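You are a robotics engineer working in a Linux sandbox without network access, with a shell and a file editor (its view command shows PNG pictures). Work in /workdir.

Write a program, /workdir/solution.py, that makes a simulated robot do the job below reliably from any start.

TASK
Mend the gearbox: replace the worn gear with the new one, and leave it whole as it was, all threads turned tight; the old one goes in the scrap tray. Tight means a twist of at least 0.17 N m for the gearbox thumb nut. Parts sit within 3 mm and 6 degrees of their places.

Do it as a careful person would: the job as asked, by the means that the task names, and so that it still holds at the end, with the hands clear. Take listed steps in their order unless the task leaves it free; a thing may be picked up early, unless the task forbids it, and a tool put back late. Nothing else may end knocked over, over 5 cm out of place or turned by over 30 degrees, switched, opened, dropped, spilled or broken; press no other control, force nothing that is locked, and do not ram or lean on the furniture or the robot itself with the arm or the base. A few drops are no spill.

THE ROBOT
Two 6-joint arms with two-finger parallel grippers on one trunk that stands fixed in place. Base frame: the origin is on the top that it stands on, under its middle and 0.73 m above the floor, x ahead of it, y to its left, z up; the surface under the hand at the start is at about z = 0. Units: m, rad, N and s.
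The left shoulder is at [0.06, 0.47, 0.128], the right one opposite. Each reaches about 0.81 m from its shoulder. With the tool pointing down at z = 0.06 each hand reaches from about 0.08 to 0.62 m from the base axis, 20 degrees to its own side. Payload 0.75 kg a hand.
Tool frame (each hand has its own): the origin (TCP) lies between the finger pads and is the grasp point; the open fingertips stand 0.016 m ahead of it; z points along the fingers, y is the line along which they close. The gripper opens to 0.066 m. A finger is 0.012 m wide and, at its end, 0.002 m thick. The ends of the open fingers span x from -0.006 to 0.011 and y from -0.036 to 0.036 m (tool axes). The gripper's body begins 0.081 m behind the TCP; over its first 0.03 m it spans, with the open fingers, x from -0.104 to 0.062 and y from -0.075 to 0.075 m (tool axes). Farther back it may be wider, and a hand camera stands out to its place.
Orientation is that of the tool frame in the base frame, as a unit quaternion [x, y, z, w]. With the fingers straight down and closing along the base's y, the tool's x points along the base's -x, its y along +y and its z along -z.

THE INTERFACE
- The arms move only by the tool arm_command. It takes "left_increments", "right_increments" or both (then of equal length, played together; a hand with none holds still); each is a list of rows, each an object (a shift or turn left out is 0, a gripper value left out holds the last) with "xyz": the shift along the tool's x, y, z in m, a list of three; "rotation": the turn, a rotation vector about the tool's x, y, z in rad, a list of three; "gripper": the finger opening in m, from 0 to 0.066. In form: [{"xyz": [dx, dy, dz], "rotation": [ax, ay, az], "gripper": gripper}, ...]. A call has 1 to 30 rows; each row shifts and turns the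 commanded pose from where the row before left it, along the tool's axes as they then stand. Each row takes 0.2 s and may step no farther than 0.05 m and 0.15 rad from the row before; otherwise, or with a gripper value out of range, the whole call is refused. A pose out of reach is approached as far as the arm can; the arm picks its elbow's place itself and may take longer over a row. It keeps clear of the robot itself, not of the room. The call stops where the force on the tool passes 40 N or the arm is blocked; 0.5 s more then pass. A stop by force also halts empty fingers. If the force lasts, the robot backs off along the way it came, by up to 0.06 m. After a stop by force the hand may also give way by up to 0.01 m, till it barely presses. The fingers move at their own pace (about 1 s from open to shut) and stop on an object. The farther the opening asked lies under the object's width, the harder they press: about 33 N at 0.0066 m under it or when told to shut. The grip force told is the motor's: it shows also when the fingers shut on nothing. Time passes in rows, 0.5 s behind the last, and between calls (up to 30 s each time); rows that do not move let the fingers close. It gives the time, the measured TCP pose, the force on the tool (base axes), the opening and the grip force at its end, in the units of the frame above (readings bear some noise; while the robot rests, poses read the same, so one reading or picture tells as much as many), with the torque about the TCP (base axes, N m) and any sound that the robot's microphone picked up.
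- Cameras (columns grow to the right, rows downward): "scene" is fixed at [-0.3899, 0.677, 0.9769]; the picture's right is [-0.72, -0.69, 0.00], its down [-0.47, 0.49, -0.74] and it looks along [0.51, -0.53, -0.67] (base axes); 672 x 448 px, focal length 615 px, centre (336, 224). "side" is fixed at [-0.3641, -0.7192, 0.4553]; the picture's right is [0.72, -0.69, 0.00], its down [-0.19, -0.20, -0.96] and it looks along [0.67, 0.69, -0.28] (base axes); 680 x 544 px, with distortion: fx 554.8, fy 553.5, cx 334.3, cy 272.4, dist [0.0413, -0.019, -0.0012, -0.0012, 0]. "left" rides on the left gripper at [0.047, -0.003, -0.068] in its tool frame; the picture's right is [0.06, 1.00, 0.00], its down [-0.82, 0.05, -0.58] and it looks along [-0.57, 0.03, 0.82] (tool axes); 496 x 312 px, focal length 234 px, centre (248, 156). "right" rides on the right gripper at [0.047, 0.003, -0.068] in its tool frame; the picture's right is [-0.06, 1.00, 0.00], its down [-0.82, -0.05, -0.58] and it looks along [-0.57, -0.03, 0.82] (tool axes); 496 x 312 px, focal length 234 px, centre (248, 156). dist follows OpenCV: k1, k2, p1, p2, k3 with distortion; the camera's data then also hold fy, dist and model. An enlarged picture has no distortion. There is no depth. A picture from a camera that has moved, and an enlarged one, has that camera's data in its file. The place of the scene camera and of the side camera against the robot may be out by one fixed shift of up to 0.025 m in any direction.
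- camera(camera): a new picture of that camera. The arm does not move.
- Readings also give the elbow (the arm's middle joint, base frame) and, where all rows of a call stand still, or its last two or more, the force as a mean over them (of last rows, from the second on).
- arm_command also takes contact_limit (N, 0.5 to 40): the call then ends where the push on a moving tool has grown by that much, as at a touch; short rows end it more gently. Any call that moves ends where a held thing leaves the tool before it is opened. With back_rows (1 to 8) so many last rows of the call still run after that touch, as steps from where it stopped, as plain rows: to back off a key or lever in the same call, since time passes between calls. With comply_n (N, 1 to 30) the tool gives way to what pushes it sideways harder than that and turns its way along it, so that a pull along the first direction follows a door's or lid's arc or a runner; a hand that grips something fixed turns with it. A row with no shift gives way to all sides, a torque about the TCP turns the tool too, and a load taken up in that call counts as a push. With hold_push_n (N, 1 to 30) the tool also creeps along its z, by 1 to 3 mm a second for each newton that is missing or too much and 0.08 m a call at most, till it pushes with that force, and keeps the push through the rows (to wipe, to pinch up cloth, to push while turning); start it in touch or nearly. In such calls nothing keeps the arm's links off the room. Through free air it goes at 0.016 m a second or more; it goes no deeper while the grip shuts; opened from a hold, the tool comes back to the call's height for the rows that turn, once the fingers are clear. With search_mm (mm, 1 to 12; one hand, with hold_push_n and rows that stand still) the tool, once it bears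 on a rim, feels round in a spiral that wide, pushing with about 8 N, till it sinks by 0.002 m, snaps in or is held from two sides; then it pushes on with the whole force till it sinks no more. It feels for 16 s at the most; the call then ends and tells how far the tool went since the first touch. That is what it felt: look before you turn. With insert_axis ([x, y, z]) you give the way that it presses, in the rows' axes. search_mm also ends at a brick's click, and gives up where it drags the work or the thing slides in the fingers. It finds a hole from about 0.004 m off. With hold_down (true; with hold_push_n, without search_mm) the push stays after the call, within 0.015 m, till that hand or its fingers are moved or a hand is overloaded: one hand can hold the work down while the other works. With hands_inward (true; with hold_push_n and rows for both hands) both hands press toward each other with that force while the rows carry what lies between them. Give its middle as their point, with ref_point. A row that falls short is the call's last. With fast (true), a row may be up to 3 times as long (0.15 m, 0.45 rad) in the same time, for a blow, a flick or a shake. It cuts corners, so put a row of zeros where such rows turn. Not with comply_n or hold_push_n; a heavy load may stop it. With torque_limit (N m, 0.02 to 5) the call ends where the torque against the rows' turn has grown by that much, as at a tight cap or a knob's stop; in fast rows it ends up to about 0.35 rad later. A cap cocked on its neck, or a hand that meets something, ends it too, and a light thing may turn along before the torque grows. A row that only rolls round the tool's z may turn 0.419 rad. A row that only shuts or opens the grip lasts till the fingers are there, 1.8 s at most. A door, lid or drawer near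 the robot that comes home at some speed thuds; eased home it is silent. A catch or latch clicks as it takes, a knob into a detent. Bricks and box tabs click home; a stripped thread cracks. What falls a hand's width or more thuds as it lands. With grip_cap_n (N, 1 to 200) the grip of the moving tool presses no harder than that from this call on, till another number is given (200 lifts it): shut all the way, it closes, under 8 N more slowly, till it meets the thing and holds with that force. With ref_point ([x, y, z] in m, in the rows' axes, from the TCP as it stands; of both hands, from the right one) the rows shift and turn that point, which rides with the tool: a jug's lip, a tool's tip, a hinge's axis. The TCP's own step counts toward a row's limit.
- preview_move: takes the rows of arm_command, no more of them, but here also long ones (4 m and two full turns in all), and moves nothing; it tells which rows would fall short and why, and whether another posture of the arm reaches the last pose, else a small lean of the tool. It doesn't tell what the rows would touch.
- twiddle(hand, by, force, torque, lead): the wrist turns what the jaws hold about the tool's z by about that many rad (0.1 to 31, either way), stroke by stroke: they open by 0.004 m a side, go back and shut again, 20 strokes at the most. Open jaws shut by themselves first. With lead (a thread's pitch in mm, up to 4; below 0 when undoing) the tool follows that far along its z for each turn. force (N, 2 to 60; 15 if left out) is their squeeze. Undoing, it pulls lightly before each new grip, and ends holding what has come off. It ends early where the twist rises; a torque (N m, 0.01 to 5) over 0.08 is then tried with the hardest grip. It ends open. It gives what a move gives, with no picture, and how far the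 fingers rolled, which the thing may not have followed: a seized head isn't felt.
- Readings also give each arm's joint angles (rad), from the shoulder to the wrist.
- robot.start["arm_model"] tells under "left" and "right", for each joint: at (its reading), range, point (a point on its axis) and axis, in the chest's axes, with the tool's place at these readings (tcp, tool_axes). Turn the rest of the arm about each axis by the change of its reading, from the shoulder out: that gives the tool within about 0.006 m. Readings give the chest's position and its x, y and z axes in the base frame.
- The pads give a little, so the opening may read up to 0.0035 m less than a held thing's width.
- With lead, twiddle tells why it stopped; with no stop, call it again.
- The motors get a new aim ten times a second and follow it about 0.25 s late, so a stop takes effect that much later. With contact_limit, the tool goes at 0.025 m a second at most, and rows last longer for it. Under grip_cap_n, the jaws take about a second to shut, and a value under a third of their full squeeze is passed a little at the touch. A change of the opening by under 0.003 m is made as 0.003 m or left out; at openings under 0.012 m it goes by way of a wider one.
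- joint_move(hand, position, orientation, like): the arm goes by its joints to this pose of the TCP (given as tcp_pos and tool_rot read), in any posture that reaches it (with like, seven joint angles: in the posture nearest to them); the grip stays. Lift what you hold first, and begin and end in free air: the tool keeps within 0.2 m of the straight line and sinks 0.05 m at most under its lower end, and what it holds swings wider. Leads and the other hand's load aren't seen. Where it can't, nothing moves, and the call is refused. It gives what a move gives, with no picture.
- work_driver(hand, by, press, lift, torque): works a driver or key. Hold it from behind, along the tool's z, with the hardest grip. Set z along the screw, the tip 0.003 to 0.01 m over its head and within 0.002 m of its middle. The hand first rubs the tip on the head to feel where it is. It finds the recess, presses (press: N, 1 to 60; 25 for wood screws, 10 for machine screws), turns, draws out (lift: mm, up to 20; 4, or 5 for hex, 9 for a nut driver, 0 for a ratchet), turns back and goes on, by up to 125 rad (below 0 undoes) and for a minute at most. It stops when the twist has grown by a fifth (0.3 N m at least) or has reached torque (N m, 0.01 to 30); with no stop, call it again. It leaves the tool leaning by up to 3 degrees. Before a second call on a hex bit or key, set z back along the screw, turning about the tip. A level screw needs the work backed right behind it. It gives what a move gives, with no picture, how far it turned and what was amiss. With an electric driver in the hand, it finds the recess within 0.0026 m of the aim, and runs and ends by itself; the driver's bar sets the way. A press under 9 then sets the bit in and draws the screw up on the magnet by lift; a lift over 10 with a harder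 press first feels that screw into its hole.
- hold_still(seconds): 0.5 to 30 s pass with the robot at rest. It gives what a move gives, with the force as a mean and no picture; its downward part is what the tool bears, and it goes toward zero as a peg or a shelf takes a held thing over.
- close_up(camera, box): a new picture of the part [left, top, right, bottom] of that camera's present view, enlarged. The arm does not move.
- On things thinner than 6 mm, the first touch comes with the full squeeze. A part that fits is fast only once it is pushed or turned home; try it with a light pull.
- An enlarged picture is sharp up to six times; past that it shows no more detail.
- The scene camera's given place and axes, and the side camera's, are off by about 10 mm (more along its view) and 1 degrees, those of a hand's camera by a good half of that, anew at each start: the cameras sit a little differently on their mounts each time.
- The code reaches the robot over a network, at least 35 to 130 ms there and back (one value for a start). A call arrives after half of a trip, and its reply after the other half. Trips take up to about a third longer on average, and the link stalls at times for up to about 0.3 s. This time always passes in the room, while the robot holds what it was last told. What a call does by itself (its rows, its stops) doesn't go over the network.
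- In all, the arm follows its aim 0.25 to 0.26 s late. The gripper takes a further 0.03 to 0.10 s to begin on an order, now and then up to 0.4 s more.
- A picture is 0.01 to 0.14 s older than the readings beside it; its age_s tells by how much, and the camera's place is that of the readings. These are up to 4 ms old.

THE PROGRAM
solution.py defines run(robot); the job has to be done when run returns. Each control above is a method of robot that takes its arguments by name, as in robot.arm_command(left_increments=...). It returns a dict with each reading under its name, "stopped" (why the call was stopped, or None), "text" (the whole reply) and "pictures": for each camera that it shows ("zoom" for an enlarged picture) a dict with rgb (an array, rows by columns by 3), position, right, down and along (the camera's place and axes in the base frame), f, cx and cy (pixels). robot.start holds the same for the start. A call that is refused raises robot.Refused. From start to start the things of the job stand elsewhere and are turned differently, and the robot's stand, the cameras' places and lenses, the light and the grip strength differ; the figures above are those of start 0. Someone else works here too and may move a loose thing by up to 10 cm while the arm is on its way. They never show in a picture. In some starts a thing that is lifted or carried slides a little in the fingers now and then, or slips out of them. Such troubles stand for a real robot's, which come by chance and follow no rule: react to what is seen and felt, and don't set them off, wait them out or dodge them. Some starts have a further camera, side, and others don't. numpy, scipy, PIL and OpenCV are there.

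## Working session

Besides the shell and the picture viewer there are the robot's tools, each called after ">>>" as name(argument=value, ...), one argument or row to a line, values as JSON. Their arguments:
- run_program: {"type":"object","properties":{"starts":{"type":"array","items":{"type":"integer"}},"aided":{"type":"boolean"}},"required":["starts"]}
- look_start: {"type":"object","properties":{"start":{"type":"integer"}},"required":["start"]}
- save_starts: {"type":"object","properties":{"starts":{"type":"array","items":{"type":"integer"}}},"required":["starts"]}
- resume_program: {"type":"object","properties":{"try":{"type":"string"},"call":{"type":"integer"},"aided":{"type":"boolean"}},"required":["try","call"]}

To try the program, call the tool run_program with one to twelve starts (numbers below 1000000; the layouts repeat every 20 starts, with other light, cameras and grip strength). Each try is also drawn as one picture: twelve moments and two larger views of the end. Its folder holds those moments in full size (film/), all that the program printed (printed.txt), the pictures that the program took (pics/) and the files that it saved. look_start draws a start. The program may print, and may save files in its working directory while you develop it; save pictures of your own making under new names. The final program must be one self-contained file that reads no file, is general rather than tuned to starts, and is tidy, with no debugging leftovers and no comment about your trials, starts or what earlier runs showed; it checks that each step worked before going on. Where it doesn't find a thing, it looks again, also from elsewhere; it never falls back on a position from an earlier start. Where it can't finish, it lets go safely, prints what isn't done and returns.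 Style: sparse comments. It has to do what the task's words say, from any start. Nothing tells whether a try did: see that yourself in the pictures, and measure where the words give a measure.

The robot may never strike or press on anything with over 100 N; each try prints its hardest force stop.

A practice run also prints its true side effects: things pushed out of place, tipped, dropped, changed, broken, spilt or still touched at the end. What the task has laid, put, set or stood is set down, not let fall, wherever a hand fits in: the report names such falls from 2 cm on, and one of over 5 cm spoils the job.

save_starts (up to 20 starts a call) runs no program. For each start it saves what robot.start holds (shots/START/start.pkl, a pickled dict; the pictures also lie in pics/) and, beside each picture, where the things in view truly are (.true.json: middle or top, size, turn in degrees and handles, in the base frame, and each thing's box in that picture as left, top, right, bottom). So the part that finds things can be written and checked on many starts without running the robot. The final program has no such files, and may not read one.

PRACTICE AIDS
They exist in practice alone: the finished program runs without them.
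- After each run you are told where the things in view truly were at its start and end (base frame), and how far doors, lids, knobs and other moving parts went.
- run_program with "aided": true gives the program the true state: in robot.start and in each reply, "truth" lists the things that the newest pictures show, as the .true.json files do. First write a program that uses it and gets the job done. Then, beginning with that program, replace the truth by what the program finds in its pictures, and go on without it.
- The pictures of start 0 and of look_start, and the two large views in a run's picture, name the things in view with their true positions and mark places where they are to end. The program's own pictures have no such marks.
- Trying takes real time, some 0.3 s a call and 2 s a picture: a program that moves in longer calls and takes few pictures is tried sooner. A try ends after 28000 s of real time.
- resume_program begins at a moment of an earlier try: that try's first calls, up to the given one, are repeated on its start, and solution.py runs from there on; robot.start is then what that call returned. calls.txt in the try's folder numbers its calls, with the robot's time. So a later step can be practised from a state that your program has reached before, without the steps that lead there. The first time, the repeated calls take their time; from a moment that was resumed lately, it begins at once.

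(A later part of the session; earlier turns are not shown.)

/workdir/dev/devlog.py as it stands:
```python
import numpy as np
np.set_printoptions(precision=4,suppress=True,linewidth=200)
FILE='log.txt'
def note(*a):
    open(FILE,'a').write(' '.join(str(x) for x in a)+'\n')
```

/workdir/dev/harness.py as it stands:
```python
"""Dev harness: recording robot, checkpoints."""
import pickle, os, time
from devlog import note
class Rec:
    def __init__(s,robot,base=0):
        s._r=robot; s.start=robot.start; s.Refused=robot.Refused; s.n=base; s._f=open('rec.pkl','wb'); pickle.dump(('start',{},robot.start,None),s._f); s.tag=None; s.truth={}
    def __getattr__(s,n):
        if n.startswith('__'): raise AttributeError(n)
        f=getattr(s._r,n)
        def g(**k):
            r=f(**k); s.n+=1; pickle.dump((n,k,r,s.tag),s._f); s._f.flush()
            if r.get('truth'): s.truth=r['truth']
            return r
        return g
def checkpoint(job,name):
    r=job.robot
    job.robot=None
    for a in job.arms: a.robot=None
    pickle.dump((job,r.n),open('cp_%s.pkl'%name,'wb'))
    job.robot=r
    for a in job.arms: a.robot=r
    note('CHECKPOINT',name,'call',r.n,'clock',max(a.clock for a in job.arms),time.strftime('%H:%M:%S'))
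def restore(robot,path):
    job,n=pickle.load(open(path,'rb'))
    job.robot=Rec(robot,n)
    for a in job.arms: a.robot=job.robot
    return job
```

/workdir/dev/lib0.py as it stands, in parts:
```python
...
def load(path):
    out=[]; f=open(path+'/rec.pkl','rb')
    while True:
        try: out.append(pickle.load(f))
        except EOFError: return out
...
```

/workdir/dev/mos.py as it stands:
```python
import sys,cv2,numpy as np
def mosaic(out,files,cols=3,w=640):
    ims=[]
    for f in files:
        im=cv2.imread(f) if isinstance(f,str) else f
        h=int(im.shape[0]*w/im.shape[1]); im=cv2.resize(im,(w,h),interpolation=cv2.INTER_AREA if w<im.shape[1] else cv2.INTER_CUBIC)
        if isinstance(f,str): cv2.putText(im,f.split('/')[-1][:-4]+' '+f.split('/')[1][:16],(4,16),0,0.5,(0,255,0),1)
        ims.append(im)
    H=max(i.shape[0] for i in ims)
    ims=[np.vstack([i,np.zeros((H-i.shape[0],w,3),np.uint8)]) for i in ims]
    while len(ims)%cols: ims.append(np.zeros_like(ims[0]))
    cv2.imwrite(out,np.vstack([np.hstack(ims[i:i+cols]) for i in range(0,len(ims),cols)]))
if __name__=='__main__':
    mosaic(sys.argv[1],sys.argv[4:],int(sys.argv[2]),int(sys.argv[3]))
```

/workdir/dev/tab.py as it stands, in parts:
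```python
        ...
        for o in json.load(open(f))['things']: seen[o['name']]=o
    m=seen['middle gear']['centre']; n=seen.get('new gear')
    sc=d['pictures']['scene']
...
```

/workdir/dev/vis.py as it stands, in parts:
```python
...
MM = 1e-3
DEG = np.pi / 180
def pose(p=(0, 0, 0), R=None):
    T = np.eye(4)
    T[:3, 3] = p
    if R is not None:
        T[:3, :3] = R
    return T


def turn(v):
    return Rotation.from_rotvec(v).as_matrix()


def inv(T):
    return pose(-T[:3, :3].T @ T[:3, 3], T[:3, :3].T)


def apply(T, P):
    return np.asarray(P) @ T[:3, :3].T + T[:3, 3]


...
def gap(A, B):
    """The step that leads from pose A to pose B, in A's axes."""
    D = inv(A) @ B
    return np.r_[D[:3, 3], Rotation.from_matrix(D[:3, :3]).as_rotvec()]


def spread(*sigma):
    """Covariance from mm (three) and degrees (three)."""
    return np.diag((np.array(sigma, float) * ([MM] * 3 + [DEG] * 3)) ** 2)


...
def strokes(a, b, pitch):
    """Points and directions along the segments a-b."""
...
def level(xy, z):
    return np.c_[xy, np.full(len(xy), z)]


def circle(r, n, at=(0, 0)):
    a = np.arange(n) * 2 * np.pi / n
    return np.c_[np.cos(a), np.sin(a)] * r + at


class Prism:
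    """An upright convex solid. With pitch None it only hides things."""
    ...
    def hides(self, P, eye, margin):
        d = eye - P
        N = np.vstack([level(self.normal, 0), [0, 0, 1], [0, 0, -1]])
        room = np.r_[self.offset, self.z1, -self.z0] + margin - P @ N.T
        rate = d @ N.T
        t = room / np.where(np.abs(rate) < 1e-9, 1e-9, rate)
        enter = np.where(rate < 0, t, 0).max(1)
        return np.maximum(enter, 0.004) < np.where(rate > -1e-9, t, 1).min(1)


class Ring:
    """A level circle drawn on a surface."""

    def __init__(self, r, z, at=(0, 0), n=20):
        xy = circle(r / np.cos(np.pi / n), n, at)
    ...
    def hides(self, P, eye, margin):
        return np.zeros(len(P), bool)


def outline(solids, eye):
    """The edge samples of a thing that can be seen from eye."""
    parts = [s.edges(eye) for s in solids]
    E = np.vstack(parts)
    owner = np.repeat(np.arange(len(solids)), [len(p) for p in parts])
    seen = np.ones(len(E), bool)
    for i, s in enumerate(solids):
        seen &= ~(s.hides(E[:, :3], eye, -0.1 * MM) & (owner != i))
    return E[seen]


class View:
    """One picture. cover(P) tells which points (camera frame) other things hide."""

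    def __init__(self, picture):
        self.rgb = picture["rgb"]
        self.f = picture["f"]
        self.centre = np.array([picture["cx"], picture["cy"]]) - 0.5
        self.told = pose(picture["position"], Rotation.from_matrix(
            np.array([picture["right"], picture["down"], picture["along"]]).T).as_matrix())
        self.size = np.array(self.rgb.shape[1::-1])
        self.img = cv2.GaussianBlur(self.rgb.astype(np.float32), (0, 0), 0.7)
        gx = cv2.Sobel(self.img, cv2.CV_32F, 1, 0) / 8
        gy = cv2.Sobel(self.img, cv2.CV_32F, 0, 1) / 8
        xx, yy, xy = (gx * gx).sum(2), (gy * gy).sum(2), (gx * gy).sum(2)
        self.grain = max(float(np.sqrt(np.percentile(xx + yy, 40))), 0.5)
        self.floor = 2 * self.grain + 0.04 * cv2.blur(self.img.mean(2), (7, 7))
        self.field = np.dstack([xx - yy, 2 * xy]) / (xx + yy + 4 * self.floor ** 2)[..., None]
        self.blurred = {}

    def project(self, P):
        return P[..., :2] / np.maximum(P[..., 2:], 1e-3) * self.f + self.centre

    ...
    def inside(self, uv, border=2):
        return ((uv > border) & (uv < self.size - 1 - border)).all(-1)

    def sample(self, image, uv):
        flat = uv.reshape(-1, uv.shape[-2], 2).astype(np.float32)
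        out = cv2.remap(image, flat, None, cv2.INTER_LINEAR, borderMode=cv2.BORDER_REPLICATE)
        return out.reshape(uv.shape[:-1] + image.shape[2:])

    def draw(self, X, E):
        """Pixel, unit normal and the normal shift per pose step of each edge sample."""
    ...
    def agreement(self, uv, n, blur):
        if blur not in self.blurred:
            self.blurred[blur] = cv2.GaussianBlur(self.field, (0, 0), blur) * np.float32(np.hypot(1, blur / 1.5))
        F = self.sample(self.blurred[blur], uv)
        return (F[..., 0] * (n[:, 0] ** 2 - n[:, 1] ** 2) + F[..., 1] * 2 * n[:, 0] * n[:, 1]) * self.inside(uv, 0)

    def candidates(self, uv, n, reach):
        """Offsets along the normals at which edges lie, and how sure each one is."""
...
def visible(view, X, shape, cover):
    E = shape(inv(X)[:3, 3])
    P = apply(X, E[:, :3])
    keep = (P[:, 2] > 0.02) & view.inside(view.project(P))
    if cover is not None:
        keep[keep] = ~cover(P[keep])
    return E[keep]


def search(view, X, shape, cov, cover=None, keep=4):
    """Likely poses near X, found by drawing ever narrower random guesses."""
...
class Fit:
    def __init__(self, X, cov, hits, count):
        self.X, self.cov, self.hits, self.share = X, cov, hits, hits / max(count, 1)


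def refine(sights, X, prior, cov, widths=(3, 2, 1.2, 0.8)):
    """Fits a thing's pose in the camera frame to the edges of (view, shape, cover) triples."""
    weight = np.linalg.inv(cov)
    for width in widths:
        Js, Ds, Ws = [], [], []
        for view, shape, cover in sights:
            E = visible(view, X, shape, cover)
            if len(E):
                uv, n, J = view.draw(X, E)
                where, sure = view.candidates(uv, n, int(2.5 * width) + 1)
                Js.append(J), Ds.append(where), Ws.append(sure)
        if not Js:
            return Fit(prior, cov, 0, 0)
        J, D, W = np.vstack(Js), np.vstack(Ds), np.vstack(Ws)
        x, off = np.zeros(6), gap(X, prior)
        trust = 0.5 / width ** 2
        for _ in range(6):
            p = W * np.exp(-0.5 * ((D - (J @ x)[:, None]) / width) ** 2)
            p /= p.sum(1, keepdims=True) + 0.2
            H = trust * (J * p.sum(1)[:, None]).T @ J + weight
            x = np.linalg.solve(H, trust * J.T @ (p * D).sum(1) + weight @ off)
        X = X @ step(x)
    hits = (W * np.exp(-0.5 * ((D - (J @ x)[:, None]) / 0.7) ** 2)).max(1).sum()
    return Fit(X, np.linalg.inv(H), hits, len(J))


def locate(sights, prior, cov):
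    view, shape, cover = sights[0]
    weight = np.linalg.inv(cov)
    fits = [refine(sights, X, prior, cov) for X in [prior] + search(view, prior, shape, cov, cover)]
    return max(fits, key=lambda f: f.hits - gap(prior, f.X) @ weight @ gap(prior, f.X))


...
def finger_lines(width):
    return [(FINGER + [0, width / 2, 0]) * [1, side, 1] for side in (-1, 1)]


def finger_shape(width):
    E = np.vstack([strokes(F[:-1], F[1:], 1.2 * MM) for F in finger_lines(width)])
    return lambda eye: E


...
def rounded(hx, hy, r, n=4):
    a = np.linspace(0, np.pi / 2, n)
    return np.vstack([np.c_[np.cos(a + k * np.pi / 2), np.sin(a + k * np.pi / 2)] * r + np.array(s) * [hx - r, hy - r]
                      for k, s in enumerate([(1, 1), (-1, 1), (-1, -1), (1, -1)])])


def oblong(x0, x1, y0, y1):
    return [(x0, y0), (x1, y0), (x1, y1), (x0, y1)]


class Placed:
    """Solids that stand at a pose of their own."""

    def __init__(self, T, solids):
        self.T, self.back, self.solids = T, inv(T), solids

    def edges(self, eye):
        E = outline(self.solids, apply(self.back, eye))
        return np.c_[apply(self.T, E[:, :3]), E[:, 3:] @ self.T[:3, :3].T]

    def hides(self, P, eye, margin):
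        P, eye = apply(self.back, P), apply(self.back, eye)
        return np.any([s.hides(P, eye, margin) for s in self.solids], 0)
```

```bash
cd /workdir; mkdir -p dev/old; cp dev/vis.py dev/arm.py dev/job0.py dev/old/; python3 - <<'E'
s=open('dev/vis.py').read()
s=s.replace('''        return np.maximum(enter, 0.004) < np.where(rate > -1e-9, t, 1).min(1)

''','''        return np.maximum(enter, 0.004) < np.where(rate > -1e-9, t, 1).min(1)

    def distance(self, P):
        beside = (P[..., :2] @ self.normal.T - self.offset).max(-1)
        return np.hypot(np.maximum(beside, 0), np.maximum(np.maximum(P[..., 2] - self.z1, self.z0 - P[..., 2]), 0))

''')
s=s.replace('''        return np.zeros(len(P), bool)

''','''        return np.zeros(len(P), bool)


class Teeth(Ring):
    """The upper outline of a gear wheel of module 1 mm."""

    def __init__(self, count, z, flanks_only=False):
        a = (np.arange(count)[:, None] + [-0.36, -0.13, 0.13, 0.36]).ravel() * 2 * np.pi / count
        r = (count / 2 + np.tile([-1.3, 1.05, 1.05, -1.3], count)) * MM
        P = level(np.c_[np.cos(a), np.sin(a)] * r[:, None], z)
        self.samples = strokes(P, np.roll(P, -1, 0), 1.0)[::2 if flanks_only else 1]


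class Placed:
    """Solids that stand at a pose of their own. If not drawn, they only hide things."""

    def __init__(self, T, solids, drawn=True):
        self.T, self.back, self.solids, self.drawn = T, inv(T), solids, drawn

    def edges(self, eye):
        if not self.drawn:
            return np.zeros((0, 6))
        E = outline(self.solids, apply(self.back, eye))
        return np.c_[apply(self.T, E[:, :3]), E[:, 3:] @ self.T[:3, :3].T]

    def hides(self, P, eye, margin):
        P, eye = apply(self.back, P), apply(self.back, eye)
        return np.any([s.hides(P, eye, margin if self.drawn else 1.5 * MM) for s in self.solids], 0)

    def distance(self, P):
        P = apply(self.back, P)
        return np.min([s.distance(P) for s in self.solids if hasattr(s, "distance")], 0)

''',1)
i=s.rindex('class Placed:'); s=s[:i].rstrip()+'\n'
# shapes are plain lists of solids
s=s.replace("    E = shape(inv(X)[:3, 3])\n","    E = outline(shape, inv(X)[:3, 3])\n")
s=s.replace('''def finger_shape(width):
    E = np.vstack([strokes(F[:-1], F[1:], 1.2 * MM) for F in finger_lines(width)])
    return lambda eye: E
''','''class Fingers(Ring):
    def __init__(self, width):
        self.samples = np.vstack([strokes(F[:-1], F[1:], 1.2 * MM) for F in finger_lines(width)])
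''')
s=s.replace('''        return (F[..., 0] * (n[:, 0] ** 2 - n[:, 1] ** 2) + F[..., 1] * 2 * n[:, 0] * n[:, 1]) * self.inside(uv, 0)
''','''        nx, ny = n[..., 0], n[..., 1]
        return (F[..., 0] * (nx * nx - ny * ny) + F[..., 1] * 2 * nx * ny) * self.inside(uv, 0)

    def tint(self, name):
        """How well each pixel has the named colour, from 0 to 1."""
        if name not in self.tints:
            r, g, b = np.log(self.img + 8).transpose(2, 0, 1)
            shade = np.log(cv2.blur(self.img[..., 1], (61, 61)) + 8) - g
            grey = np.minimum(0.45 - (r - b), 0.45 - (b - r)) / 0.2
            value = {"blue": (b - r - 0.5) / 0.4, "red": (r - g - 0.5) / 0.3, "yellow": (g - b - 0.7) / 0.3,
                     "brown": 1 - grey, "grey": grey, "white": np.minimum(grey, (0.4 - shade) / 0.3),
                     "dark": (shade - 0.15) / 0.4, "black": np.minimum(grey + 0.5, (shade - 0.15) / 0.4)}[name]
            self.tints[name] = np.clip(value, 0, 1)
        return self.tints[name]
''')
s=s.replace("        self.blurred = {}\n","        self.blurred, self.tints = {}, {}\n")
s=s.replace('''def locate(sights, prior, cov):
    view, shape, cover = sights[0]
    weight = np.linalg.inv(cov)
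    fits = [refine(sights, X, prior, cov) for X in [prior] + search(view, prior, shape, cov, cover)]
    return max(fits, key=lambda f: f.hits - gap(prior, f.X) @ weight @ gap(prior, f.X))
''','''def locate(view, shape, prior, cov, cover=None, rough=None, twists=(0,)):
    weight = np.linalg.inv(cov)
    guesses = [prior] + search(view, prior, rough or shape, cov, cover)
    fits = [refine(view, shape, cover, X @ spin(a), prior, cov) for X in guesses for a in twists]
    return max(fits, key=lambda f: f.hits - gap(prior, f.X) @ weight @ gap(prior, f.X))


def colouring(view, X, patches):
    """How well the (colour, points, weight) patches of a thing match the picture, for each of many poses."""
    score = 0
    for name, points, weight in patches:
        uv = view.project(points @ X[:, :3, :3].swapaxes(1, 2) + X[:, None, :3, 3])
        score = score + weight * (view.sample(view.tint(name), uv) * view.inside(uv, 0)).mean(1)
    return score


def sweep(view, eye, places, patches, shape=None, blur=1, cover=None, keep=4):
    """Those of many poses at which a thing's colours and upper edges match best, with their scores."""
    X = inv(eye) @ places
    shown = (X[:, 2, 3] > 0.03) & view.inside(view.project(X[:, :3, 3]))
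    if cover is not None:
        shown[shown] = ~cover(X[shown, :3, 3])
    places, X = places[shown], X[shown]
    score = np.zeros(len(X))
    for i in range(0, len(X), 8000):
        Y = X[i:i + 8000]
        score[i:i + 8000] = colouring(view, Y, patches)
        if shape:
            E = outline(shape, np.array([0, 0, 1.0]))
            E = E[::max(1, len(E) // 60)]
            a, b = (view.project(P @ Y[:, :3, :3].swapaxes(1, 2) + Y[:, None, :3, 3])
                    for P in (E[:, :3], E[:, :3] + MM * E[:, 3:]))
            n = (b - a)[..., ::-1] * [-1, 1] / (np.linalg.norm(b - a, axis=2)[..., None] + 1e-9)
            score[i:i + 8000] += 1.5 * view.agreement(a, n, blur).mean(1)
    found = []
    while len(found) < keep and len(score):
        i = np.argmax(score)
        found.append((places[i], score[i]))
        apart = np.linalg.norm(places[:, :3, 3] - places[i, :3, 3], axis=1) > 0.02
        places, score = places[apart], score[apart]
    return found


def scatter(centre, radius, pitch, yaws=(0,)):
    """Upright poses on a level grid round a point."""
    g = np.arange(-radius, radius + pitch / 2, pitch)
    x, y = (a.ravel() for a in np.meshgrid(g, g))
    xy = np.c_[x, y][np.hypot(x, y) <= radius]
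    T = np.repeat([spin(a) for a in yaws], len(xy), 0)
    T[:, :3, 3] = np.tile(level(xy, 0) + centre, (len(yaws), 1))
    return T
''')
a=s.index('def refine('); b=s.index('        x, off = np.zeros(6)')
s=s[:a]+'''def refine(view, shape, cover, X, prior, cov):
    """Fits a thing's pose in the camera frame to the picture's edges."""
    weight = np.linalg.inv(cov)
    for width in (3, 2, 1.2, 0.8):
        E = visible(view, X, shape, cover)
        if not len(E):
            return Fit(prior, cov, 0, 0)
        uv, n, J = view.draw(X, E)
        D, W = view.candidates(uv, n, int(2.5 * width) + 1)
'''+s[b:]
s=s.replace("        self.X, self.cov, self.hits, self.share = X, cov, hits, hits / max(count, 1)\n","        self.X, self.cov, self.hits, self.count, self.share = X, cov, hits, count, hits / max(count, 1)\n")
s=s.replace('''def inv(T):''','''def spin(angle):
    return pose(R=turn([0, 0, angle]))


def inv(T):''')
open('dev/vis.py','w').write(s)
E
cat > dev/kit.py <<'E'
from vis import *
#<
BOARD = 0.009
STUD, SHAFT = 0.088, 0.036
CASE_TOP, POST_TOP, SHAFT_TOP, BRIDGE_TOP, STUD_TOP = 0.0432, 0.073, 0.078, 0.081, 0.088
THREAD, PITCH = 6.05 * MM, 1 * MM


def patch(x0, x1, y0, y1, z, nx=2, ny=4):
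    return np.array([(x, y, z) for x in np.linspace(x0, x1, nx) for y in np.linspace(y0, y1, ny)])


def dots(r, z, n=8):
    return level(circle(r, n), z)


CASE = [Prism(oblong(-.0395, .0395, -.1035, .1035), BOARD, CASE_TOP, 3 * MM, foot=False)]
CASE += [Ring(.0026, .0448, (a * .031, b * .095), 8) for a in (-1, 1) for b in (-1, 1)]
CASE += [Prism(circle(.0069, 32, (0, y)), CASE_TOP, POST_TOP) for y in (-STUD, STUD)]
MOTOR = Placed(pose((0, .066, .027), turn([0, np.pi / 2, 0])), [Prism(circle(.012, 24), .04, .09, foot=False)])
OUTPUT_GEAR = Prism(circle(.027, 16, (0, -SHAFT)), CASE_TOP, .052, None)
CASE_COLOURS = [("blue", patch(-.033, .033, -.095, .095, CASE_TOP, 2, 8), 1),
                ("blue", patch(-.052, .052, -.09, .09, .03, 2, 5), -0.3),
                ("blue", patch(-.03, .03, -.125, .125, .03, 3, 2), -0.4),
                ("blue", patch(-.09, .09, -.14, .14, BOARD, 2, 5), -0.5)]
# The gearbox with its shafts and studs, and the leaflet that leans back behind the board.
BULK = [CASE[0], Prism(oblong(-.027, .027, -.065, .075), CASE_TOP, .062), Prism(oblong(-.008, .008, -.1, .1), 0, STUD_TOP),
        MOTOR, Placed(pose((.2, 0, 0), turn([0, 35 * DEG, 0])), [Prism(oblong(0, .05, -.26, .26), 0, .35)])]
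BOARD_SPAN = np.array([[-.114, -.2245], [.184, .2245]])
POLE = Prism(circle(.055, 12), 0, 1)


class Part:
    """A loose thing. Its frame lies in the middle of its underside."""

    def __init__(self, name, solids, colours, seat=None, rise=0.0, grip=0.0, width=0.0, teeth=0, face=0.0, rest=None):
        self.name, self.solids, self.colours = name, solids, colours
        self.grip, self.width, self.teeth, self.rise = grip, width, teeth, rise
        self.exact = [Teeth(teeth, face)] + rest if teeth else solids
        self.rough = [Teeth(teeth, face, True)] + rest if teeth else solids
        self.rim = solids[0].xy
        self.radius = np.linalg.norm(self.rim, axis=1).max()
        self.round = np.linalg.norm(self.rim, axis=1).min() > 0.95 * self.radius and len(self.rim) > 16
        self.top = max(s.z1 for s in solids if isinstance(s, Prism))
        self.seat = None if seat is None else pose(seat)
        self.mounted, self.height = seat is not None, 0.0
        self.pose, self.lost = None, False


def nut(y):
    solids = [Prism(circle(.012, 32), .006, .0168, 1.5 * MM), Prism(circle(.0068, 32), 0, .006, 1.5 * MM)]
    colours = [("black", np.vstack([dots(.003, .017, 3), dots(.008, .017)]), 1), ("black", dots(.024, .005, 12), -1)]
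    return Part("thumb nut", solids, colours, (0, y, BRIDGE_TOP), STUD_TOP - BRIDGE_TOP, .0185, .024)


def bridge():
    solids = [Prism(rounded(.01405, .1, .008), 0, .008, 3 * MM)]
    solids += [Ring(.0033, .008, (0, y), 12) for y in (-STUD, -SHAFT, 0, SHAFT, STUD)]
    colours = [("grey", patch(-.008, .008, -.092, .092, .008, 2, 8), 1), ("grey", patch(-.026, .026, -.09, .09, 0, 2, 6), -0.6),
               ("grey", patch(-.005, .005, -.112, .112, 0, 2, 2), -0.2)]
    return Part("bridge", solids, colours, (0, 0, POST_TOP), STUD_TOP - POST_TOP, .0135, .028)


def middle_gear():
    rest = [Prism(circle(.008, 24), .019, .029), Ring(.0032, .029, n=16)]
    solids = [Prism(circle(.026, 32), .010, .019, 5 * MM), Prism(circle(.01, 16), 0, .010, None)] + rest
    colours = [("red", np.vstack([dots(.013, .019), dots(.022, .019, 12)]), 1), ("red", dots(.038, .012, 12), -1)]
    return Part("middle gear", solids, colours, (0, 0, CASE_TOP), SHAFT_TOP - CASE_TOP, .035, .016, 52, .019, rest)


def first_gear(name, colour):
    bore = Ring(.0032, .019, n=16)
    solids = [Prism(circle(.022, 32), 0, .009, 4 * MM), Prism(circle(.010, 20), .009, .019, 3 * MM), bore]
    colours = [(colour, np.vstack([dots(.0065, .019), dots(.017, .009)]), 0.6), ("dark", dots(.001, .019, 3), 0.4),
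               ("dark", dots(.0065, .019), -0.4)]
    rest = [Prism(circle(.011, 20), .009, .019, None), bore]
    return Part(name, solids, colours, (0, SHAFT, CASE_TOP), SHAFT_TOP - CASE_TOP, .0255, .021, 44, .009, rest)


def scrap_tray():
    solids = [Prism(rounded(.055, .0425, .009), 0, .022, 3 * MM)]
    colours = [("yellow", patch(-.047, .047, -.035, .035, .018, 5, 4), 1), ("yellow", patch(-.066, .066, -.04, .04, .015, 2, 3), -0.5),
               ("yellow", patch(-.05, .05, -.054, .054, .015, 4, 2), -0.5)]
    return Part("scrap tray", solids, colours)


def spot_gearbox(view, eye, shape, cover=None):
    """The gearbox's pose from one picture, and how well it fits."""
    places = scatter(np.array([0.3, 0, 0]), 0.42, 0.012, np.arange(0, 180, 12) * DEG)
    fits = []
    for T, score in sweep(view, eye, places, CASE_COLOURS, cover=cover, keep=2):
        if score > 0.25:
            fits += [locate(view, shape + [MOTOR], inv(eye) @ T @ spin(a), spread(9, 9, 9, 2, 2, 6), cover) for a in (0, np.pi)]
    if not fits:
        return None, 0
    best = max(fits, key=lambda f: f.hits)
    T = eye @ best.X
    middle, origin = apply(T, [0, 0, 0.05]), eye[:3, 3]
    middle = origin + (middle - origin) * (origin[2] - 0.05) / (origin[2] - middle[2])
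    return pose((middle[0], middle[1], 0)) @ spin(np.arctan2(T[1, 0], T[0, 0])), best.share
E
cat > dev/t_find.py <<'E'
import sys,pickle,json,time; sys.path.insert(0,'/workdir/dev')
from kit import *
np.set_printoptions(precision=3,suppress=True,linewidth=200)
b=bridge(); parts=[nut(STUD),nut(-STUD),middle_gear(),first_gear('w','brown')]
shape=CASE+[OUTPUT_GEAR,Placed(b.seat,b.solids)]+[Placed(p.seat,p.solids,False) for p in parts]
for s in range(20):
    st=pickle.load(open(f'/workdir/shots/{s}/start.pkl','rb'))
    d={o['name']:o for o in json.load(open(f'/workdir/shots/{s}/pics/000_scene.true.json'))['things']}
    g=np.array(d['bearing bridge']['centre'])
    line=f'{s:2d}'
    for cam in ('scene','left','right'):
        t=time.time(); v=View(st['pictures'][cam]); T,sh=spot_gearbox(v,v.told,shape)
        line+=f' | {cam} '+('none' if T is None else '%5.0f %5.0f %6.1f  sh %.2f'%(*((T[:2,3]-g[:2])*1e3),np.degrees(np.arctan2(T[1,0],T[0,0])),sh))+' %.1fs'%(time.time()-t)
    print(line)
E
python3 dev/t_find.py
```

```text
 0 | scene none 0.3s | left   477   133  -20.0  sh 0.25 1.2s | right none 0.0s
 1 | scene   -22     7    0.8  sh 0.65 1.8s | left   490    48  -84.5  sh 0.15 2.0s | right none 0.1s
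 2 | scene   -28     8    0.4  sh 0.52 2.6s | left   491    74   90.1  sh 0.15 1.8s | right none 0.1s
 3 | scene     4    20    0.9  sh 0.63 2.7s | left   471    69  155.7  sh 0.24 2.6s | right none 0.1s
 4 | scene none 0.3s | left none 0.1s | right none 0.1s
 5 | scene    -6     7    0.5  sh 0.55 2.1s | left   453    49  173.3  sh 0.16 2.3s | right none 0.1s
 6 | scene    -7     5    0.2  sh 0.52 1.9s | left     3    56   -2.2  sh 0.50 2.5s | right     3     9   -6.2  sh 0.53 2.0s
 7 | scene    10    20    0.3  sh 0.46 1.8s | left none 0.1s | right none 0.1s
 8 | scene    13   -17    0.1  sh 0.37 2.1s | left none 0.1s | right none 0.1s
 9 | scene    -0    16    0.3  sh 0.52 1.9s | left   474    74   79.8  sh 0.18 0.9s | right   266   -90   10.4  sh 0.19 1.1s
10 | scene    16     4    1.0  sh 0.62 1.8s | left none 0.1s | right   -12    -5    3.3  sh 0.50 2.0s
11 | scene   -39    -1   -0.5  sh 0.58 1.8s | left none 0.1s | right none 0.1s
12 | scene    -2     4    0.0  sh 0.49 1.9s | left none 0.1s | right    58     2   -4.2  sh 0.30 2.8s
13 | scene   -18   -11    0.2  sh 0.57 1.9s | left   454   127  167.7  sh 0.20 2.1s | right none 0.1s
14 | scene    -2   -21    0.5  sh 0.66 1.8s | left   550   143  155.3  sh 0.19 2.1s | right   280  -141 -179.1  sh 0.18 1.2s
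15 | scene   -13     6   -0.4  sh 0.53 2.0s | left    -6    13   -1.9  sh 0.70 2.6s | right    23    -5    1.8  sh 0.27 2.2s
16 | scene     9    -5    1.1  sh 0.64 2.9s | left   498   131  170.5  sh 0.22 3.0s | right none 0.1s
17 | scene   -17   -14   -0.2  sh 0.75 1.9s | left     6    27   -1.0  sh 0.59 3.0s | right    -4    26    0.6  sh 0.60 3.3s
18 | scene     4    -5    0.3  sh 0.66 2.8s | left   486    92  163.3  sh 0.22 2.8s | right none 0.1s
19 | scene   -29   -19   -0.6  sh 0.60 2.0s | left none 0.1s | right     9     6   -0.5  sh 0.66 2.5s
```

```bash
cd /workdir; cat > dev/t2.py <<'E'
import sys,pickle,json,time; sys.path.insert(0,'/workdir/dev')
from kit import *
from mos import mosaic
np.set_printoptions(precision=3,suppress=True,linewidth=200)
places = scatter(np.array([0.3, 0, 0]), 0.42, 0.012, np.arange(0, 180, 12) * DEG)
ims=[]
for s in range(20):
    st=pickle.load(open(f'/workdir/shots/{s}/start.pkl','rb'))
    d={o['name']:o for o in json.load(open(f'/workdir/shots/{s}/pics/000_scene.true.json'))['things']}
    g=np.array(d['bearing bridge']['centre']); v=View(st['pictures']['scene'])
    r=sweep(v,v.told,places,CASE_COLOURS,keep=3)
    print(s,[(np.round((T[:2,3]-g[:2])*1e3),round(np.degrees(np.arctan2(T[1,0],T[0,0]))),round(sc,2)) for T,sc in r])
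    if s in(0,4,8):
        u=v.project(apply(inv(v.told),g)).astype(int); sl=np.s_[u[1]-60:u[1]+60,u[0]-80:u[0]+80]
        ims+=[v.rgb[sl][:,:,::-1].copy(),cv2.cvtColor((v.tint('blue')[sl]*255).astype(np.uint8),cv2.COLOR_GRAY2BGR)]
mosaic('/workdir/view/m.png',ims,6,320)
E
python3 dev/t2.py
```

```text
0 [(array([-19.,  25.]), 0, np.float64(0.22)), (array([-79.,  25.]), 0, np.float64(0.21)), (array([-19.,   1.]), 0, np.float64(0.2))]
1 [(array([-21.,   3.]), 0, np.float64(0.37)), (array([-21.,  27.]), 0, np.float64(0.36)), (array([-81.,  39.]), 0, np.float64(0.33))]
2 [(array([-31.,   7.]), 0, np.float64(0.5)), (array([-31., -17.]), 0, np.float64(0.45)), (array([-31.,  31.]), 0, np.float64(0.4))]
3 [(array([ 3., 27.]), 0, np.float64(0.41)), (array([15.,  3.]), 0, np.float64(0.35)), (array([ 3., 51.]), 0, np.float64(0.32))]
4 [(array([-67.,  13.]), 0, np.float64(0.23)), (array([473.,  85.]), 168, np.float64(0.23)), (array([-7., 25.]), 0, np.float64(0.22))]
5 [(array([-7., 15.]), 0, np.float64(0.4)), (array([-7., -9.]), 0, np.float64(0.34)), (array([ 5., 63.]), 168, np.float64(0.27))]
6 [(array([-13.,  -7.]), 0, np.float64(0.49)), (array([ 59., -31.]), 0, np.float64(0.41)), (array([ -1., -79.]), 12, np.float64(0.37))]
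7 [(array([ 5., 19.]), 0, np.float64(0.54)), (array([ 5., 43.]), 0, np.float64(0.4)), (array([ 5., -5.]), 168, np.float64(0.38))]
8 [(array([15., -7.]), 0, np.float64(0.48)), (array([ 15., -31.]), 0, np.float64(0.45)), (array([-45., -19.]), 0, np.float64(0.37))]
9 [(array([3., 5.]), 0, np.float64(0.54)), (array([  3., -31.]), 0, np.float64(0.4)), (array([ -9., -67.]), 168, np.float64(0.4))]
10 [(array([ 11., -11.]), 0, np.float64(0.53)), (array([11., 13.]), 0, np.float64(0.45)), (array([ 83., -35.]), 0, np.float64(0.39))]
11 [(array([-35.,   9.]), 0, np.float64(0.54)), (array([-35., -15.]), 0, np.float64(0.5)), (array([-35.,  33.]), 0, np.float64(0.41))]
12 [(array([ 1., -9.]), 0, np.float64(0.33)), (array([ 1., 15.]), 0, np.float64(0.31)), (array([ 1., 39.]), 0, np.float64(0.27))]
13 [(array([-19.,  -7.]), 0, np.float64(0.56)), (array([-79., -19.]), 0, np.float64(0.4)), (array([-19., -43.]), 0, np.float64(0.38))]
14 [(array([  5., -17.]), 0, np.float64(0.42)), (array([  5., -41.]), 0, np.float64(0.36)), (array([5., 7.]), 0, np.float64(0.34))]
15 [(array([-13.,   3.]), 0, np.float64(0.44)), (array([47.,  3.]), 0, np.float64(0.41)), (array([-13.,  27.]), 0, np.float64(0.37))]
16 [(array([17.,  3.]), 0, np.float64(0.4)), (array([ 17., -21.]), 0, np.float64(0.39)), (array([-55.,  27.]), 0, np.float64(0.33))]
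17 [(array([-13.,   5.]), 0, np.float64(0.7)), (array([-13., -19.]), 0, np.float64(0.7)), (array([-13., -43.]), 0, np.float64(0.54))]
18 [(array([ 3., -7.]), 12, np.float64(0.36)), (array([-57., -19.]), 0, np.float64(0.34)), (array([-57.,  29.]), 0, np.float64(0.34))]
19 [(array([-23., -11.]), 0, np.float64(0.35)), (array([-23., -35.]), 0, np.float64(0.29)), (array([-11.,  61.]), 168, np.float64(0.28))]
```

View /workdir/view/m.png

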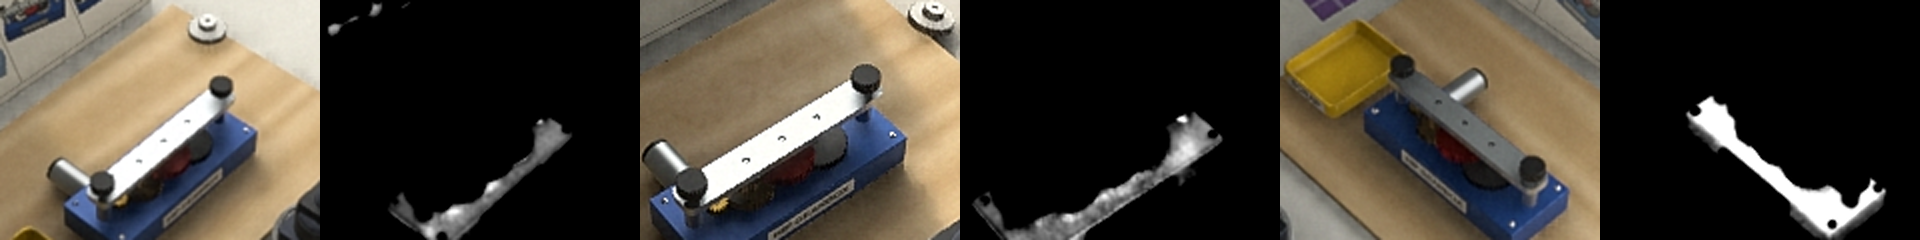

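```bash
cd /workdir; python3 - <<'E'
s=open('dev/vis.py').read()
s=s.replace('"blue": (b - r - 0.5) / 0.4','"blue": (b - r - 0.2) / 0.3')
open('dev/vis.py','w').write(s)
s=open('dev/kit.py').read()
a=s.index('CASE_COLOURS'); b=s.index('# The gearbox with')
s=s[:a]+'''CASE_COLOURS = [("blue", patch(-.033, .033, -.095, .095, CASE_TOP, 2, 8), 0.6),
                ("blue", np.vstack([patch(-.039, .039, -.09, .09, .025, 2, 4), patch(-.03, .03, -.103, .103, .025, 3, 2)]), 0.6),
                ("blue", patch(-.004, .004, -.07, .07, BRIDGE_TOP, 2, 4), -0.15),
                ("blue", np.vstack([patch(-.056, .056, -.09, .09, .03, 2, 5), patch(-.03, .03, -.125, .125, .03, 3, 2)]), -0.5),
                ("brown", patch(-.09, .09, -.14, .14, BOARD, 2, 5), 0.2)]
'''+s[b:]
s=s.replace("if score > 0.25:","if score > 0.35:")
open('dev/kit.py','w').write(s)
E
python3 dev/t2.py | sed 's/np.float64//g; s/array//g'; python3 dev/t_find.py
```

```text
0 [(([-19.,  13.]), 0, (0.75)), (([-19.,  37.]), 0, (0.57)), (([-31., 133.]), 12, (0.51))]
1 [(([-21.,   3.]), 0, (0.6)), (([-21.,  27.]), 0, (0.52)), (([ 3., -9.]), 12, (0.48))]
2 [(([-31.,  -5.]), 0, (0.83)), (([-31.,  19.]), 0, (0.82)), (([-31.,  43.]), 0, (0.68))]
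3 [(([15., 15.]), 0, (0.67)), (([-9., 15.]), 168, (0.48)), (([435., -33.]), 168, (0.48))]
4 [(([ 5., 13.]), 0, (0.72)), (([ 5., 37.]), 0, (0.6)), (([ 5., 73.]), 0, (0.53))]
5 [(([-7.,  3.]), 0, (0.9)), (([-7., 27.]), 0, (0.69)), (([ -7., -21.]), 0, (0.62))]
6 [(([-13.,   5.]), 0, (0.92)), (([-13., -19.]), 0, (0.75)), (([-13.,  29.]), 0, (0.71))]
7 [(([ 5., 19.]), 0, (0.77)), (([29., 19.]), 168, (0.61)), (([509., 199.]), 0, (0.53))]
8 [(([ 15., -19.]), 0, (0.77)), (([ 15., -43.]), 0, (0.56)), (([15.,  5.]), 0, (0.53))]
9 [(([ 3., 17.]), 0, (0.73)), (([  3., -19.]), 168, (0.59)), (([15., 41.]), 168, (0.54))]
10 [(([23.,  1.]), 0, (0.99)), (([ 23., -23.]), 0, (0.8)), (([11., 25.]), 0, (0.75))]
11 [(([-35.,  -3.]), 0, (1.0)), (([-35.,  21.]), 0, (0.88)), (([-35., -27.]), 0, (0.82))]
12 [(([ 1., -9.]), 0, (0.68)), (([ 1., 15.]), 0, (0.64)), (([ 1., 63.]), 0, (0.52))]
13 [(([-19.,  -7.]), 0, (0.84)), (([-19., -43.]), 0, (0.58)), (([ 5., -7.]), 168, (0.54))]
14 [(([  5., -29.]), 0, (0.7)), (([497.,  -5.]), 156, (0.52)), (([-7., -5.]), 0, (0.47))]
15 [(([-13.,  15.]), 0, (0.84)), (([-13.,  -9.]), 0, (0.63)), (([-13., -57.]), 0, (0.62))]
16 [(([17., -9.]), 0, (0.82)), (([17., 15.]), 0, (0.68)), (([ 17., -33.]), 0, (0.61))]
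17 [(([-13., -19.]), 0, (1.04)), (([-13.,   5.]), 0, (0.9)), (([-13., -43.]), 0, (0.83))]
18 [(([ 15., -19.]), 0, (0.74)), (([3., 5.]), 0, (0.57)), (([ -9., -19.]), 168, (0.51))]
19 [(([-23., -23.]), 0, (0.99)), (([-23.,  13.]), 0, (0.76)), (([-23., -47.]), 0, (0.71))]
 0 | scene   -22    20    1.0  sh 0.52 3.0s | left   419    93  -57.8  sh 0.15 1.4s | right none 0.1s
 1 | scene   -22     7    0.8  sh 0.65 2.7s | left   461   -14   73.7  sh 0.24 3.1s | right   405   -31 -177.5  sh 0.13 3.2s
 2 | scene   -28     8    0.4  sh 0.52 2.9s | left   556    91  167.3  sh 0.23 2.5s | right none 0.2s
 3 | scene     4    20    0.9  sh 0.62 2.7s | left   471    69  155.8  sh 0.24 3.2s | right   392   -23   -8.5  sh 0.16 2.9s
 4 | scene    -5    26   -0.3  sh 0.60 3.0s | left none 0.1s | right none 0.1s
 5 | scene    -6     7    0.5  sh 0.55 2.7s | left   431    17  -20.1  sh 0.21 2.1s | right none 0.2s
 6 | scene    -7     5    0.1  sh 0.52 2.2s | left     2    23   -2.1  sh 0.67 2.3s | right     3     9   -6.2  sh 0.54 2.4s
 7 | scene    10    20    0.3  sh 0.46 1.9s | left none 0.1s | right   389  -112    7.5  sh 0.21 2.0s
 8 | scene    13   -17    0.0  sh 0.37 2.1s | left none 0.1s | right none 0.1s
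 9 | scene    -0    16    0.4  sh 0.52 1.9s | left   495    60  155.2  sh 0.20 2.8s | right   489    -9 -146.9  sh 0.12 3.4s
10 | scene    16     4    1.0  sh 0.61 2.5s | left none 0.1s | right   -12    -5    3.3  sh 0.50 2.6s
11 | scene   -39    -1   -0.5  sh 0.58 2.2s | left none 0.1s | right none 0.1s
12 | scene    -2     4    0.0  sh 0.49 2.0s | left none 0.1s | right    58     2   -4.2  sh 0.30 3.2s
13 | scene   -18   -11    0.2  sh 0.57 2.8s | left   438   113  173.4  sh 0.23 3.1s | right   227   -90  172.9  sh 0.19 1.4s
14 | scene    -2   -21    0.5  sh 0.66 2.6s | left   543   120  165.3  sh 0.21 3.4s | right   318  -104 -113.4  sh 0.12 1.2s
15 | scene   -13     6   -0.4  sh 0.53 2.5s | left    -6    13   -1.9  sh 0.70 2.8s | right    -7   -12    2.0  sh 0.66 2.3s
16 | scene     9    -5    1.1  sh 0.64 2.6s | left   500   131  166.4  sh 0.22 2.7s | right   392  -115    2.2  sh 0.17 2.4s
17 | scene   -17   -14   -0.2  sh 0.75 2.4s | left     6    27   -1.0  sh 0.59 2.2s | right    -4    26    0.6  sh 0.60 2.2s
18 | scene     4    -5    0.3  sh 0.66 1.9s | left   483    81  158.5  sh 0.24 2.5s | right   425    18    0.6  sh 0.14 3.0s
19 | scene   -29   -19   -0.6  sh 0.60 3.0s | left none 0.2s | right     9     6   -0.5  sh 0.66 3.8s
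```

```bash
cd /workdir; cat > dev/t3.py <<'E'
import sys,pickle,json,time; sys.path.insert(0,'/workdir/dev')
from kit import *
np.set_printoptions(precision=3,suppress=True,linewidth=200)
new=first_gear('new','white'); tray=scrap_tray()
for s in range(20):
    st=pickle.load(open(f'/workdir/shots/{s}/start.pkl','rb'))
    d0={o['name']:o for o in json.load(open(f'/workdir/shots/{s}/pics/000_scene.true.json'))['things']}
    g=np.array(d0['bearing bridge']['centre'])
    for cam in ('scene','left','right'):
        d={o['name']:o for o in json.load(open(f'/workdir/shots/{s}/pics/000_{cam}.true.json'))['things']}
        v=View(st['pictures'][cam]); line=''
        if 'new gear' in d:
            t=time.time(); P=scatter(np.r_[g[:2],.009],.36,.0025); P=P[P[:,0,3]<g[0]+.2]
            r=sweep(v,v.told,P,new.colours,new.solids,blur=.7,keep=3)
            line+=' gear '+' '.join('(%d %d %.2f)'%(*((T[:2,3]-d['new gear']['centre'][:2])*1e3),sc) for T,sc in r)+' %.1fs'%(time.time()-t)
        if 'scrap tray' in d:
            t=time.time(); P=scatter(np.r_[g[:2],.009],.36,.008,np.arange(0,180,15)*DEG)
            r=sweep(v,v.told,P,tray.colours,keep=1)
            line+=' | tray '+' '.join('(%d %d %d %.2f)'%(*((T[:2,3]-d['scrap tray']['centre'][:2])*1e3),np.degrees(np.arctan2(T[1,0],T[0,0])),sc) for T,sc in r)+' %.1fs'%(time.time()-t)
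        if line: print(s,cam,line)
E
python3 dev/t3.py
```

```text
0 scene  gear (-17 20 1.08) (-99 123 0.86) (-129 560 0.84) 1.1s | tray (-15 14 89 0.53) 0.3s
0 left  gear (-22 480 0.78) (-2 480 0.73) (-42 480 0.72) 0.2s | tray (80 86 59 0.01) 0.1s
0 right  gear (77 -79 0.45) (77 -56 0.11) 0.0s | tray (200 -473 0 0.00) 0.0s
1 scene  gear (-23 11 1.52) (146 343 0.83) (149 258 0.83) 0.9s | tray (-23 6 0 0.76) 0.3s
1 left  gear (34 233 0.87) (161 323 0.85) (161 366 0.84) 0.2s | tray (296 -361 0 0.00) 0.1s
1 right  gear (111 -33 0.70) (154 223 0.70) (114 -53 0.69) 0.2s | tray (88 -522 0 0.00) 0.1s
2 scene  gear (-31 11 1.03) (-334 -18 0.84) (-256 26 0.83) 0.9s | tray (-23 6 0 0.95) 0.3s
2 left  gear (65 546 0.77) (18 551 0.76) (105 539 0.72) 0.2s | tray (280 -385 0 0.00) 0.1s
2 right  gear (8 11 1.40) (3 321 0.83) (50 4 0.65) 0.2s | tray (56 -530 0 0.00) 0.1s
3 scene  gear (4 23 1.23) (-205 -76 0.93) (-2 235 0.80) 0.8s | tray (0 22 0 0.62) 0.3s
3 left  gear (139 315 0.73) (137 150 0.71) (44 263 0.70) 0.2s | tray (32 -1 0 0.37) 0.1s
3 right  gear (149 33 0.74) (132 -24 0.70) (137 -46 0.70) 0.2s | tray (64 -530 0 0.00) 0.1s
4 scene  gear (-15 35 1.05) (-35 290 0.84) (-40 173 0.83) 0.9s | tray (0 22 0 0.67) 0.3s
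4 left  gear (124 463 0.77) (119 543 0.71) (59 473 0.65) 0.1s | tray (344 -217 0 0.00) 0.1s
4 right  gear (124 -54 0.45) (122 -34 0.19) 0.0s | tray (200 -473 0 0.00) 0.0s
5 scene  gear (-1 2 1.57) (-101 172 0.89) (-101 212 0.80) 0.9s | tray (-7 6 0 0.92) 0.3s
5 left  gear (80 104 0.79) (80 299 0.78) (75 129 0.77) 0.2s | tray (304 -353 0 0.00) 0.1s
5 right  gear (-1 -10 1.84) (80 474 0.82) (80 407 0.77) 0.2s | tray (80 -522 0 0.00) 0.1s
6 scene  gear (-8 8 1.56) (-330 255 0.84) (-310 270 0.82) 1.0s | tray (-7 -1 0 0.90) 0.3s
6 left  gear (-8 163 1.13) (-5 203 1.07) (-5 243 0.97) 0.3s | tray (16 14 0 0.92) 0.1s
6 right  gear (-23 15 1.62) (1 245 1.06) (-3 200 0.95) 0.4s | tray (24 6 0 0.55) 0.2s
7 scene  gear (10 21 1.59) (-284 341 0.82) (-84 201 0.81) 0.7s | tray (8 14 0 0.94) 0.2s
7 left  gear  0.0s | tray  0.0s
7 right  gear (7 -18 1.84) (47 209 0.69) (42 264 0.68) 0.1s | tray (104 -522 0 0.00) 0.1s
8 scene  gear (-293 298 0.83) (41 511 0.81) (-60 128 0.79) 1.0s | tray (8 -25 0 0.92) 0.3s
8 left  gear (6 518 0.70) (-13 441 0.69) (-40 443 0.68) 0.2s | tray (72 -1 89 0.15) 0.1s
8 right  gear (-10 6 1.68) (81 21 0.72) (64 -66 0.71) 0.2s | tray (56 -530 0 0.00) 0.1s
9 scene  gear (2 20 1.55) (-99 245 0.98) (-99 205 0.96) 0.7s | tray (0 14 0 0.84) 0.2s
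9 left  gear (-52 223 0.76) (-29 510 0.71) (17 408 0.71) 0.2s | tray (296 -377 0 0.00) 0.1s
9 right  gear (17 -6 1.76) (-17 -79 0.72) (-67 218 0.71) 0.2s | tray (64 -530 0 0.00) 0.1s
10 scene  gear (18 7 1.76) (-481 85 0.97) (-71 275 0.93) 1.0s | tray (8 -1 0 0.80) 0.3s
10 left  gear (48 267 0.78) (21 402 0.74) (26 292 0.73) 0.1s | tray (344 -225 0 0.00) 0.1s
10 right  gear (3 0 1.82) (-141 200 1.17) (-138 155 1.12) 0.5s | tray (-15 -9 29 0.75) 0.2s
11 scene  gear (-41 -1 1.40) (26 268 0.83) (-433 -43 0.83) 0.7s
11 left  gear (-23 463 0.80) (-6 453 0.64) (41 428 0.62) 0.0s
11 right  gear (-8 1 1.50) (-93 193 0.82) (31 263 0.74) 0.2s
12 scene  gear (0 3 1.43) (-37 78 0.93) (-39 200 0.88) 0.8s | tray (0 6 0 0.85) 0.3s
12 left  gear (110 475 0.83) (-17 240 0.81) (122 348 0.75) 0.2s | tray (40 -1 0 0.20) 0.1s
12 right  gear (-4 10 1.91) (5 255 0.74) (72 -56 0.73) 0.3s | tray (88 -9 0 0.23) 0.1s
13 scene  gear (-19 -10 1.74) (-119 72 1.09) (-119 149 0.98) 0.6s | tray (-15 -9 0 1.00) 0.2s
13 left  gear (57 387 0.72) (12 397 0.69) (25 342 0.67) 0.1s | tray (312 -353 0 0.00) 0.1s
13 right  gear (5 7 1.62) (-27 -135 0.65) (27 -135 0.64) 0.1s | tray (80 -522 0 0.00) 0.1s
14 scene  gear (3 -26 1.43) (-331 -99 0.88) (-216 -104 0.87) 0.6s | tray (0 -9 0 0.60) 0.2s
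14 left  gear (80 475 0.78) (45 485 0.73) (-6 493 0.71) 0.1s | tray (272 -393 0 0.00) 0.1s
14 right  gear (75 -59 0.61) (70 -79 0.60) (73 -106 0.60) 0.0s | tray (168 -489 0 0.00) 0.0s
15 scene  gear (-14 8 1.77) (-357 193 0.94) (-79 245 0.88) 0.7s | tray (-15 6 0 0.95) 0.2s
15 left  gear (-14 18 1.87) (-117 145 1.13) (-117 103 1.10) 0.3s | tray (8 14 0 0.96) 0.1s
15 right  gear (-2 -4 1.79) (-114 135 1.17) (-119 180 1.16) 0.3s | tray (32 -73 119 0.19) 0.1s
16 scene  gear (-37 194 1.06) (10 -2 1.04) (-209 -90 0.88) 0.7s | tray (8 -9 0 0.76) 0.2s
16 left  gear (115 532 0.74) (67 542 0.71) (77 484 0.70) 0.1s | tray (312 -353 0 0.00) 0.1s
16 right  gear (122 432 0.72) (102 429 0.66) (100 -17 0.64) 0.1s | tray (152 -498 0 0.00) 0.1s
17 scene  gear (174 -86 1.16) (174 -111 1.11) (11 363 1.07) 0.7s | tray (-31 -1 89 0.59) 0.2s
17 left  gear (4 136 1.09) (6 176 1.03) (4 98 1.03) 0.2s | tray (16 14 0 0.95) 0.1s
17 right  gear (-3 21 1.62) (1 206 1.18) (1 158 1.16) 0.4s | tray (64 14 119 0.07) 0.1s
18 scene  gear (8 -10 1.53) (10 212 1.00) (10 132 0.98) 0.6s | tray (0 -1 0 0.65) 0.2s
18 left  gear (158 339 0.82) (143 522 0.79) (160 399 0.78) 0.1s | tray (312 -345 0 0.00) 0.1s
18 right  gear (148 17 0.70) (125 -102 0.70) (113 -50 0.68) 0.2s | tray (48 -530 0 0.00) 0.1s
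19 scene  gear (-31 -20 1.90) (-148 124 1.04) (-146 164 0.99) 0.7s | tray (-31 -17 0 0.82) 0.2s
19 left  gear (53 71 0.75) (58 306 0.75) (36 126 0.71) 0.2s | tray (16 14 0 0.40) 0.1s
19 right  gear (18 0 1.38) (-121 161 1.22) (-121 206 0.90) 0.3s | tray (32 -9 29 0.64) 0.1s
```

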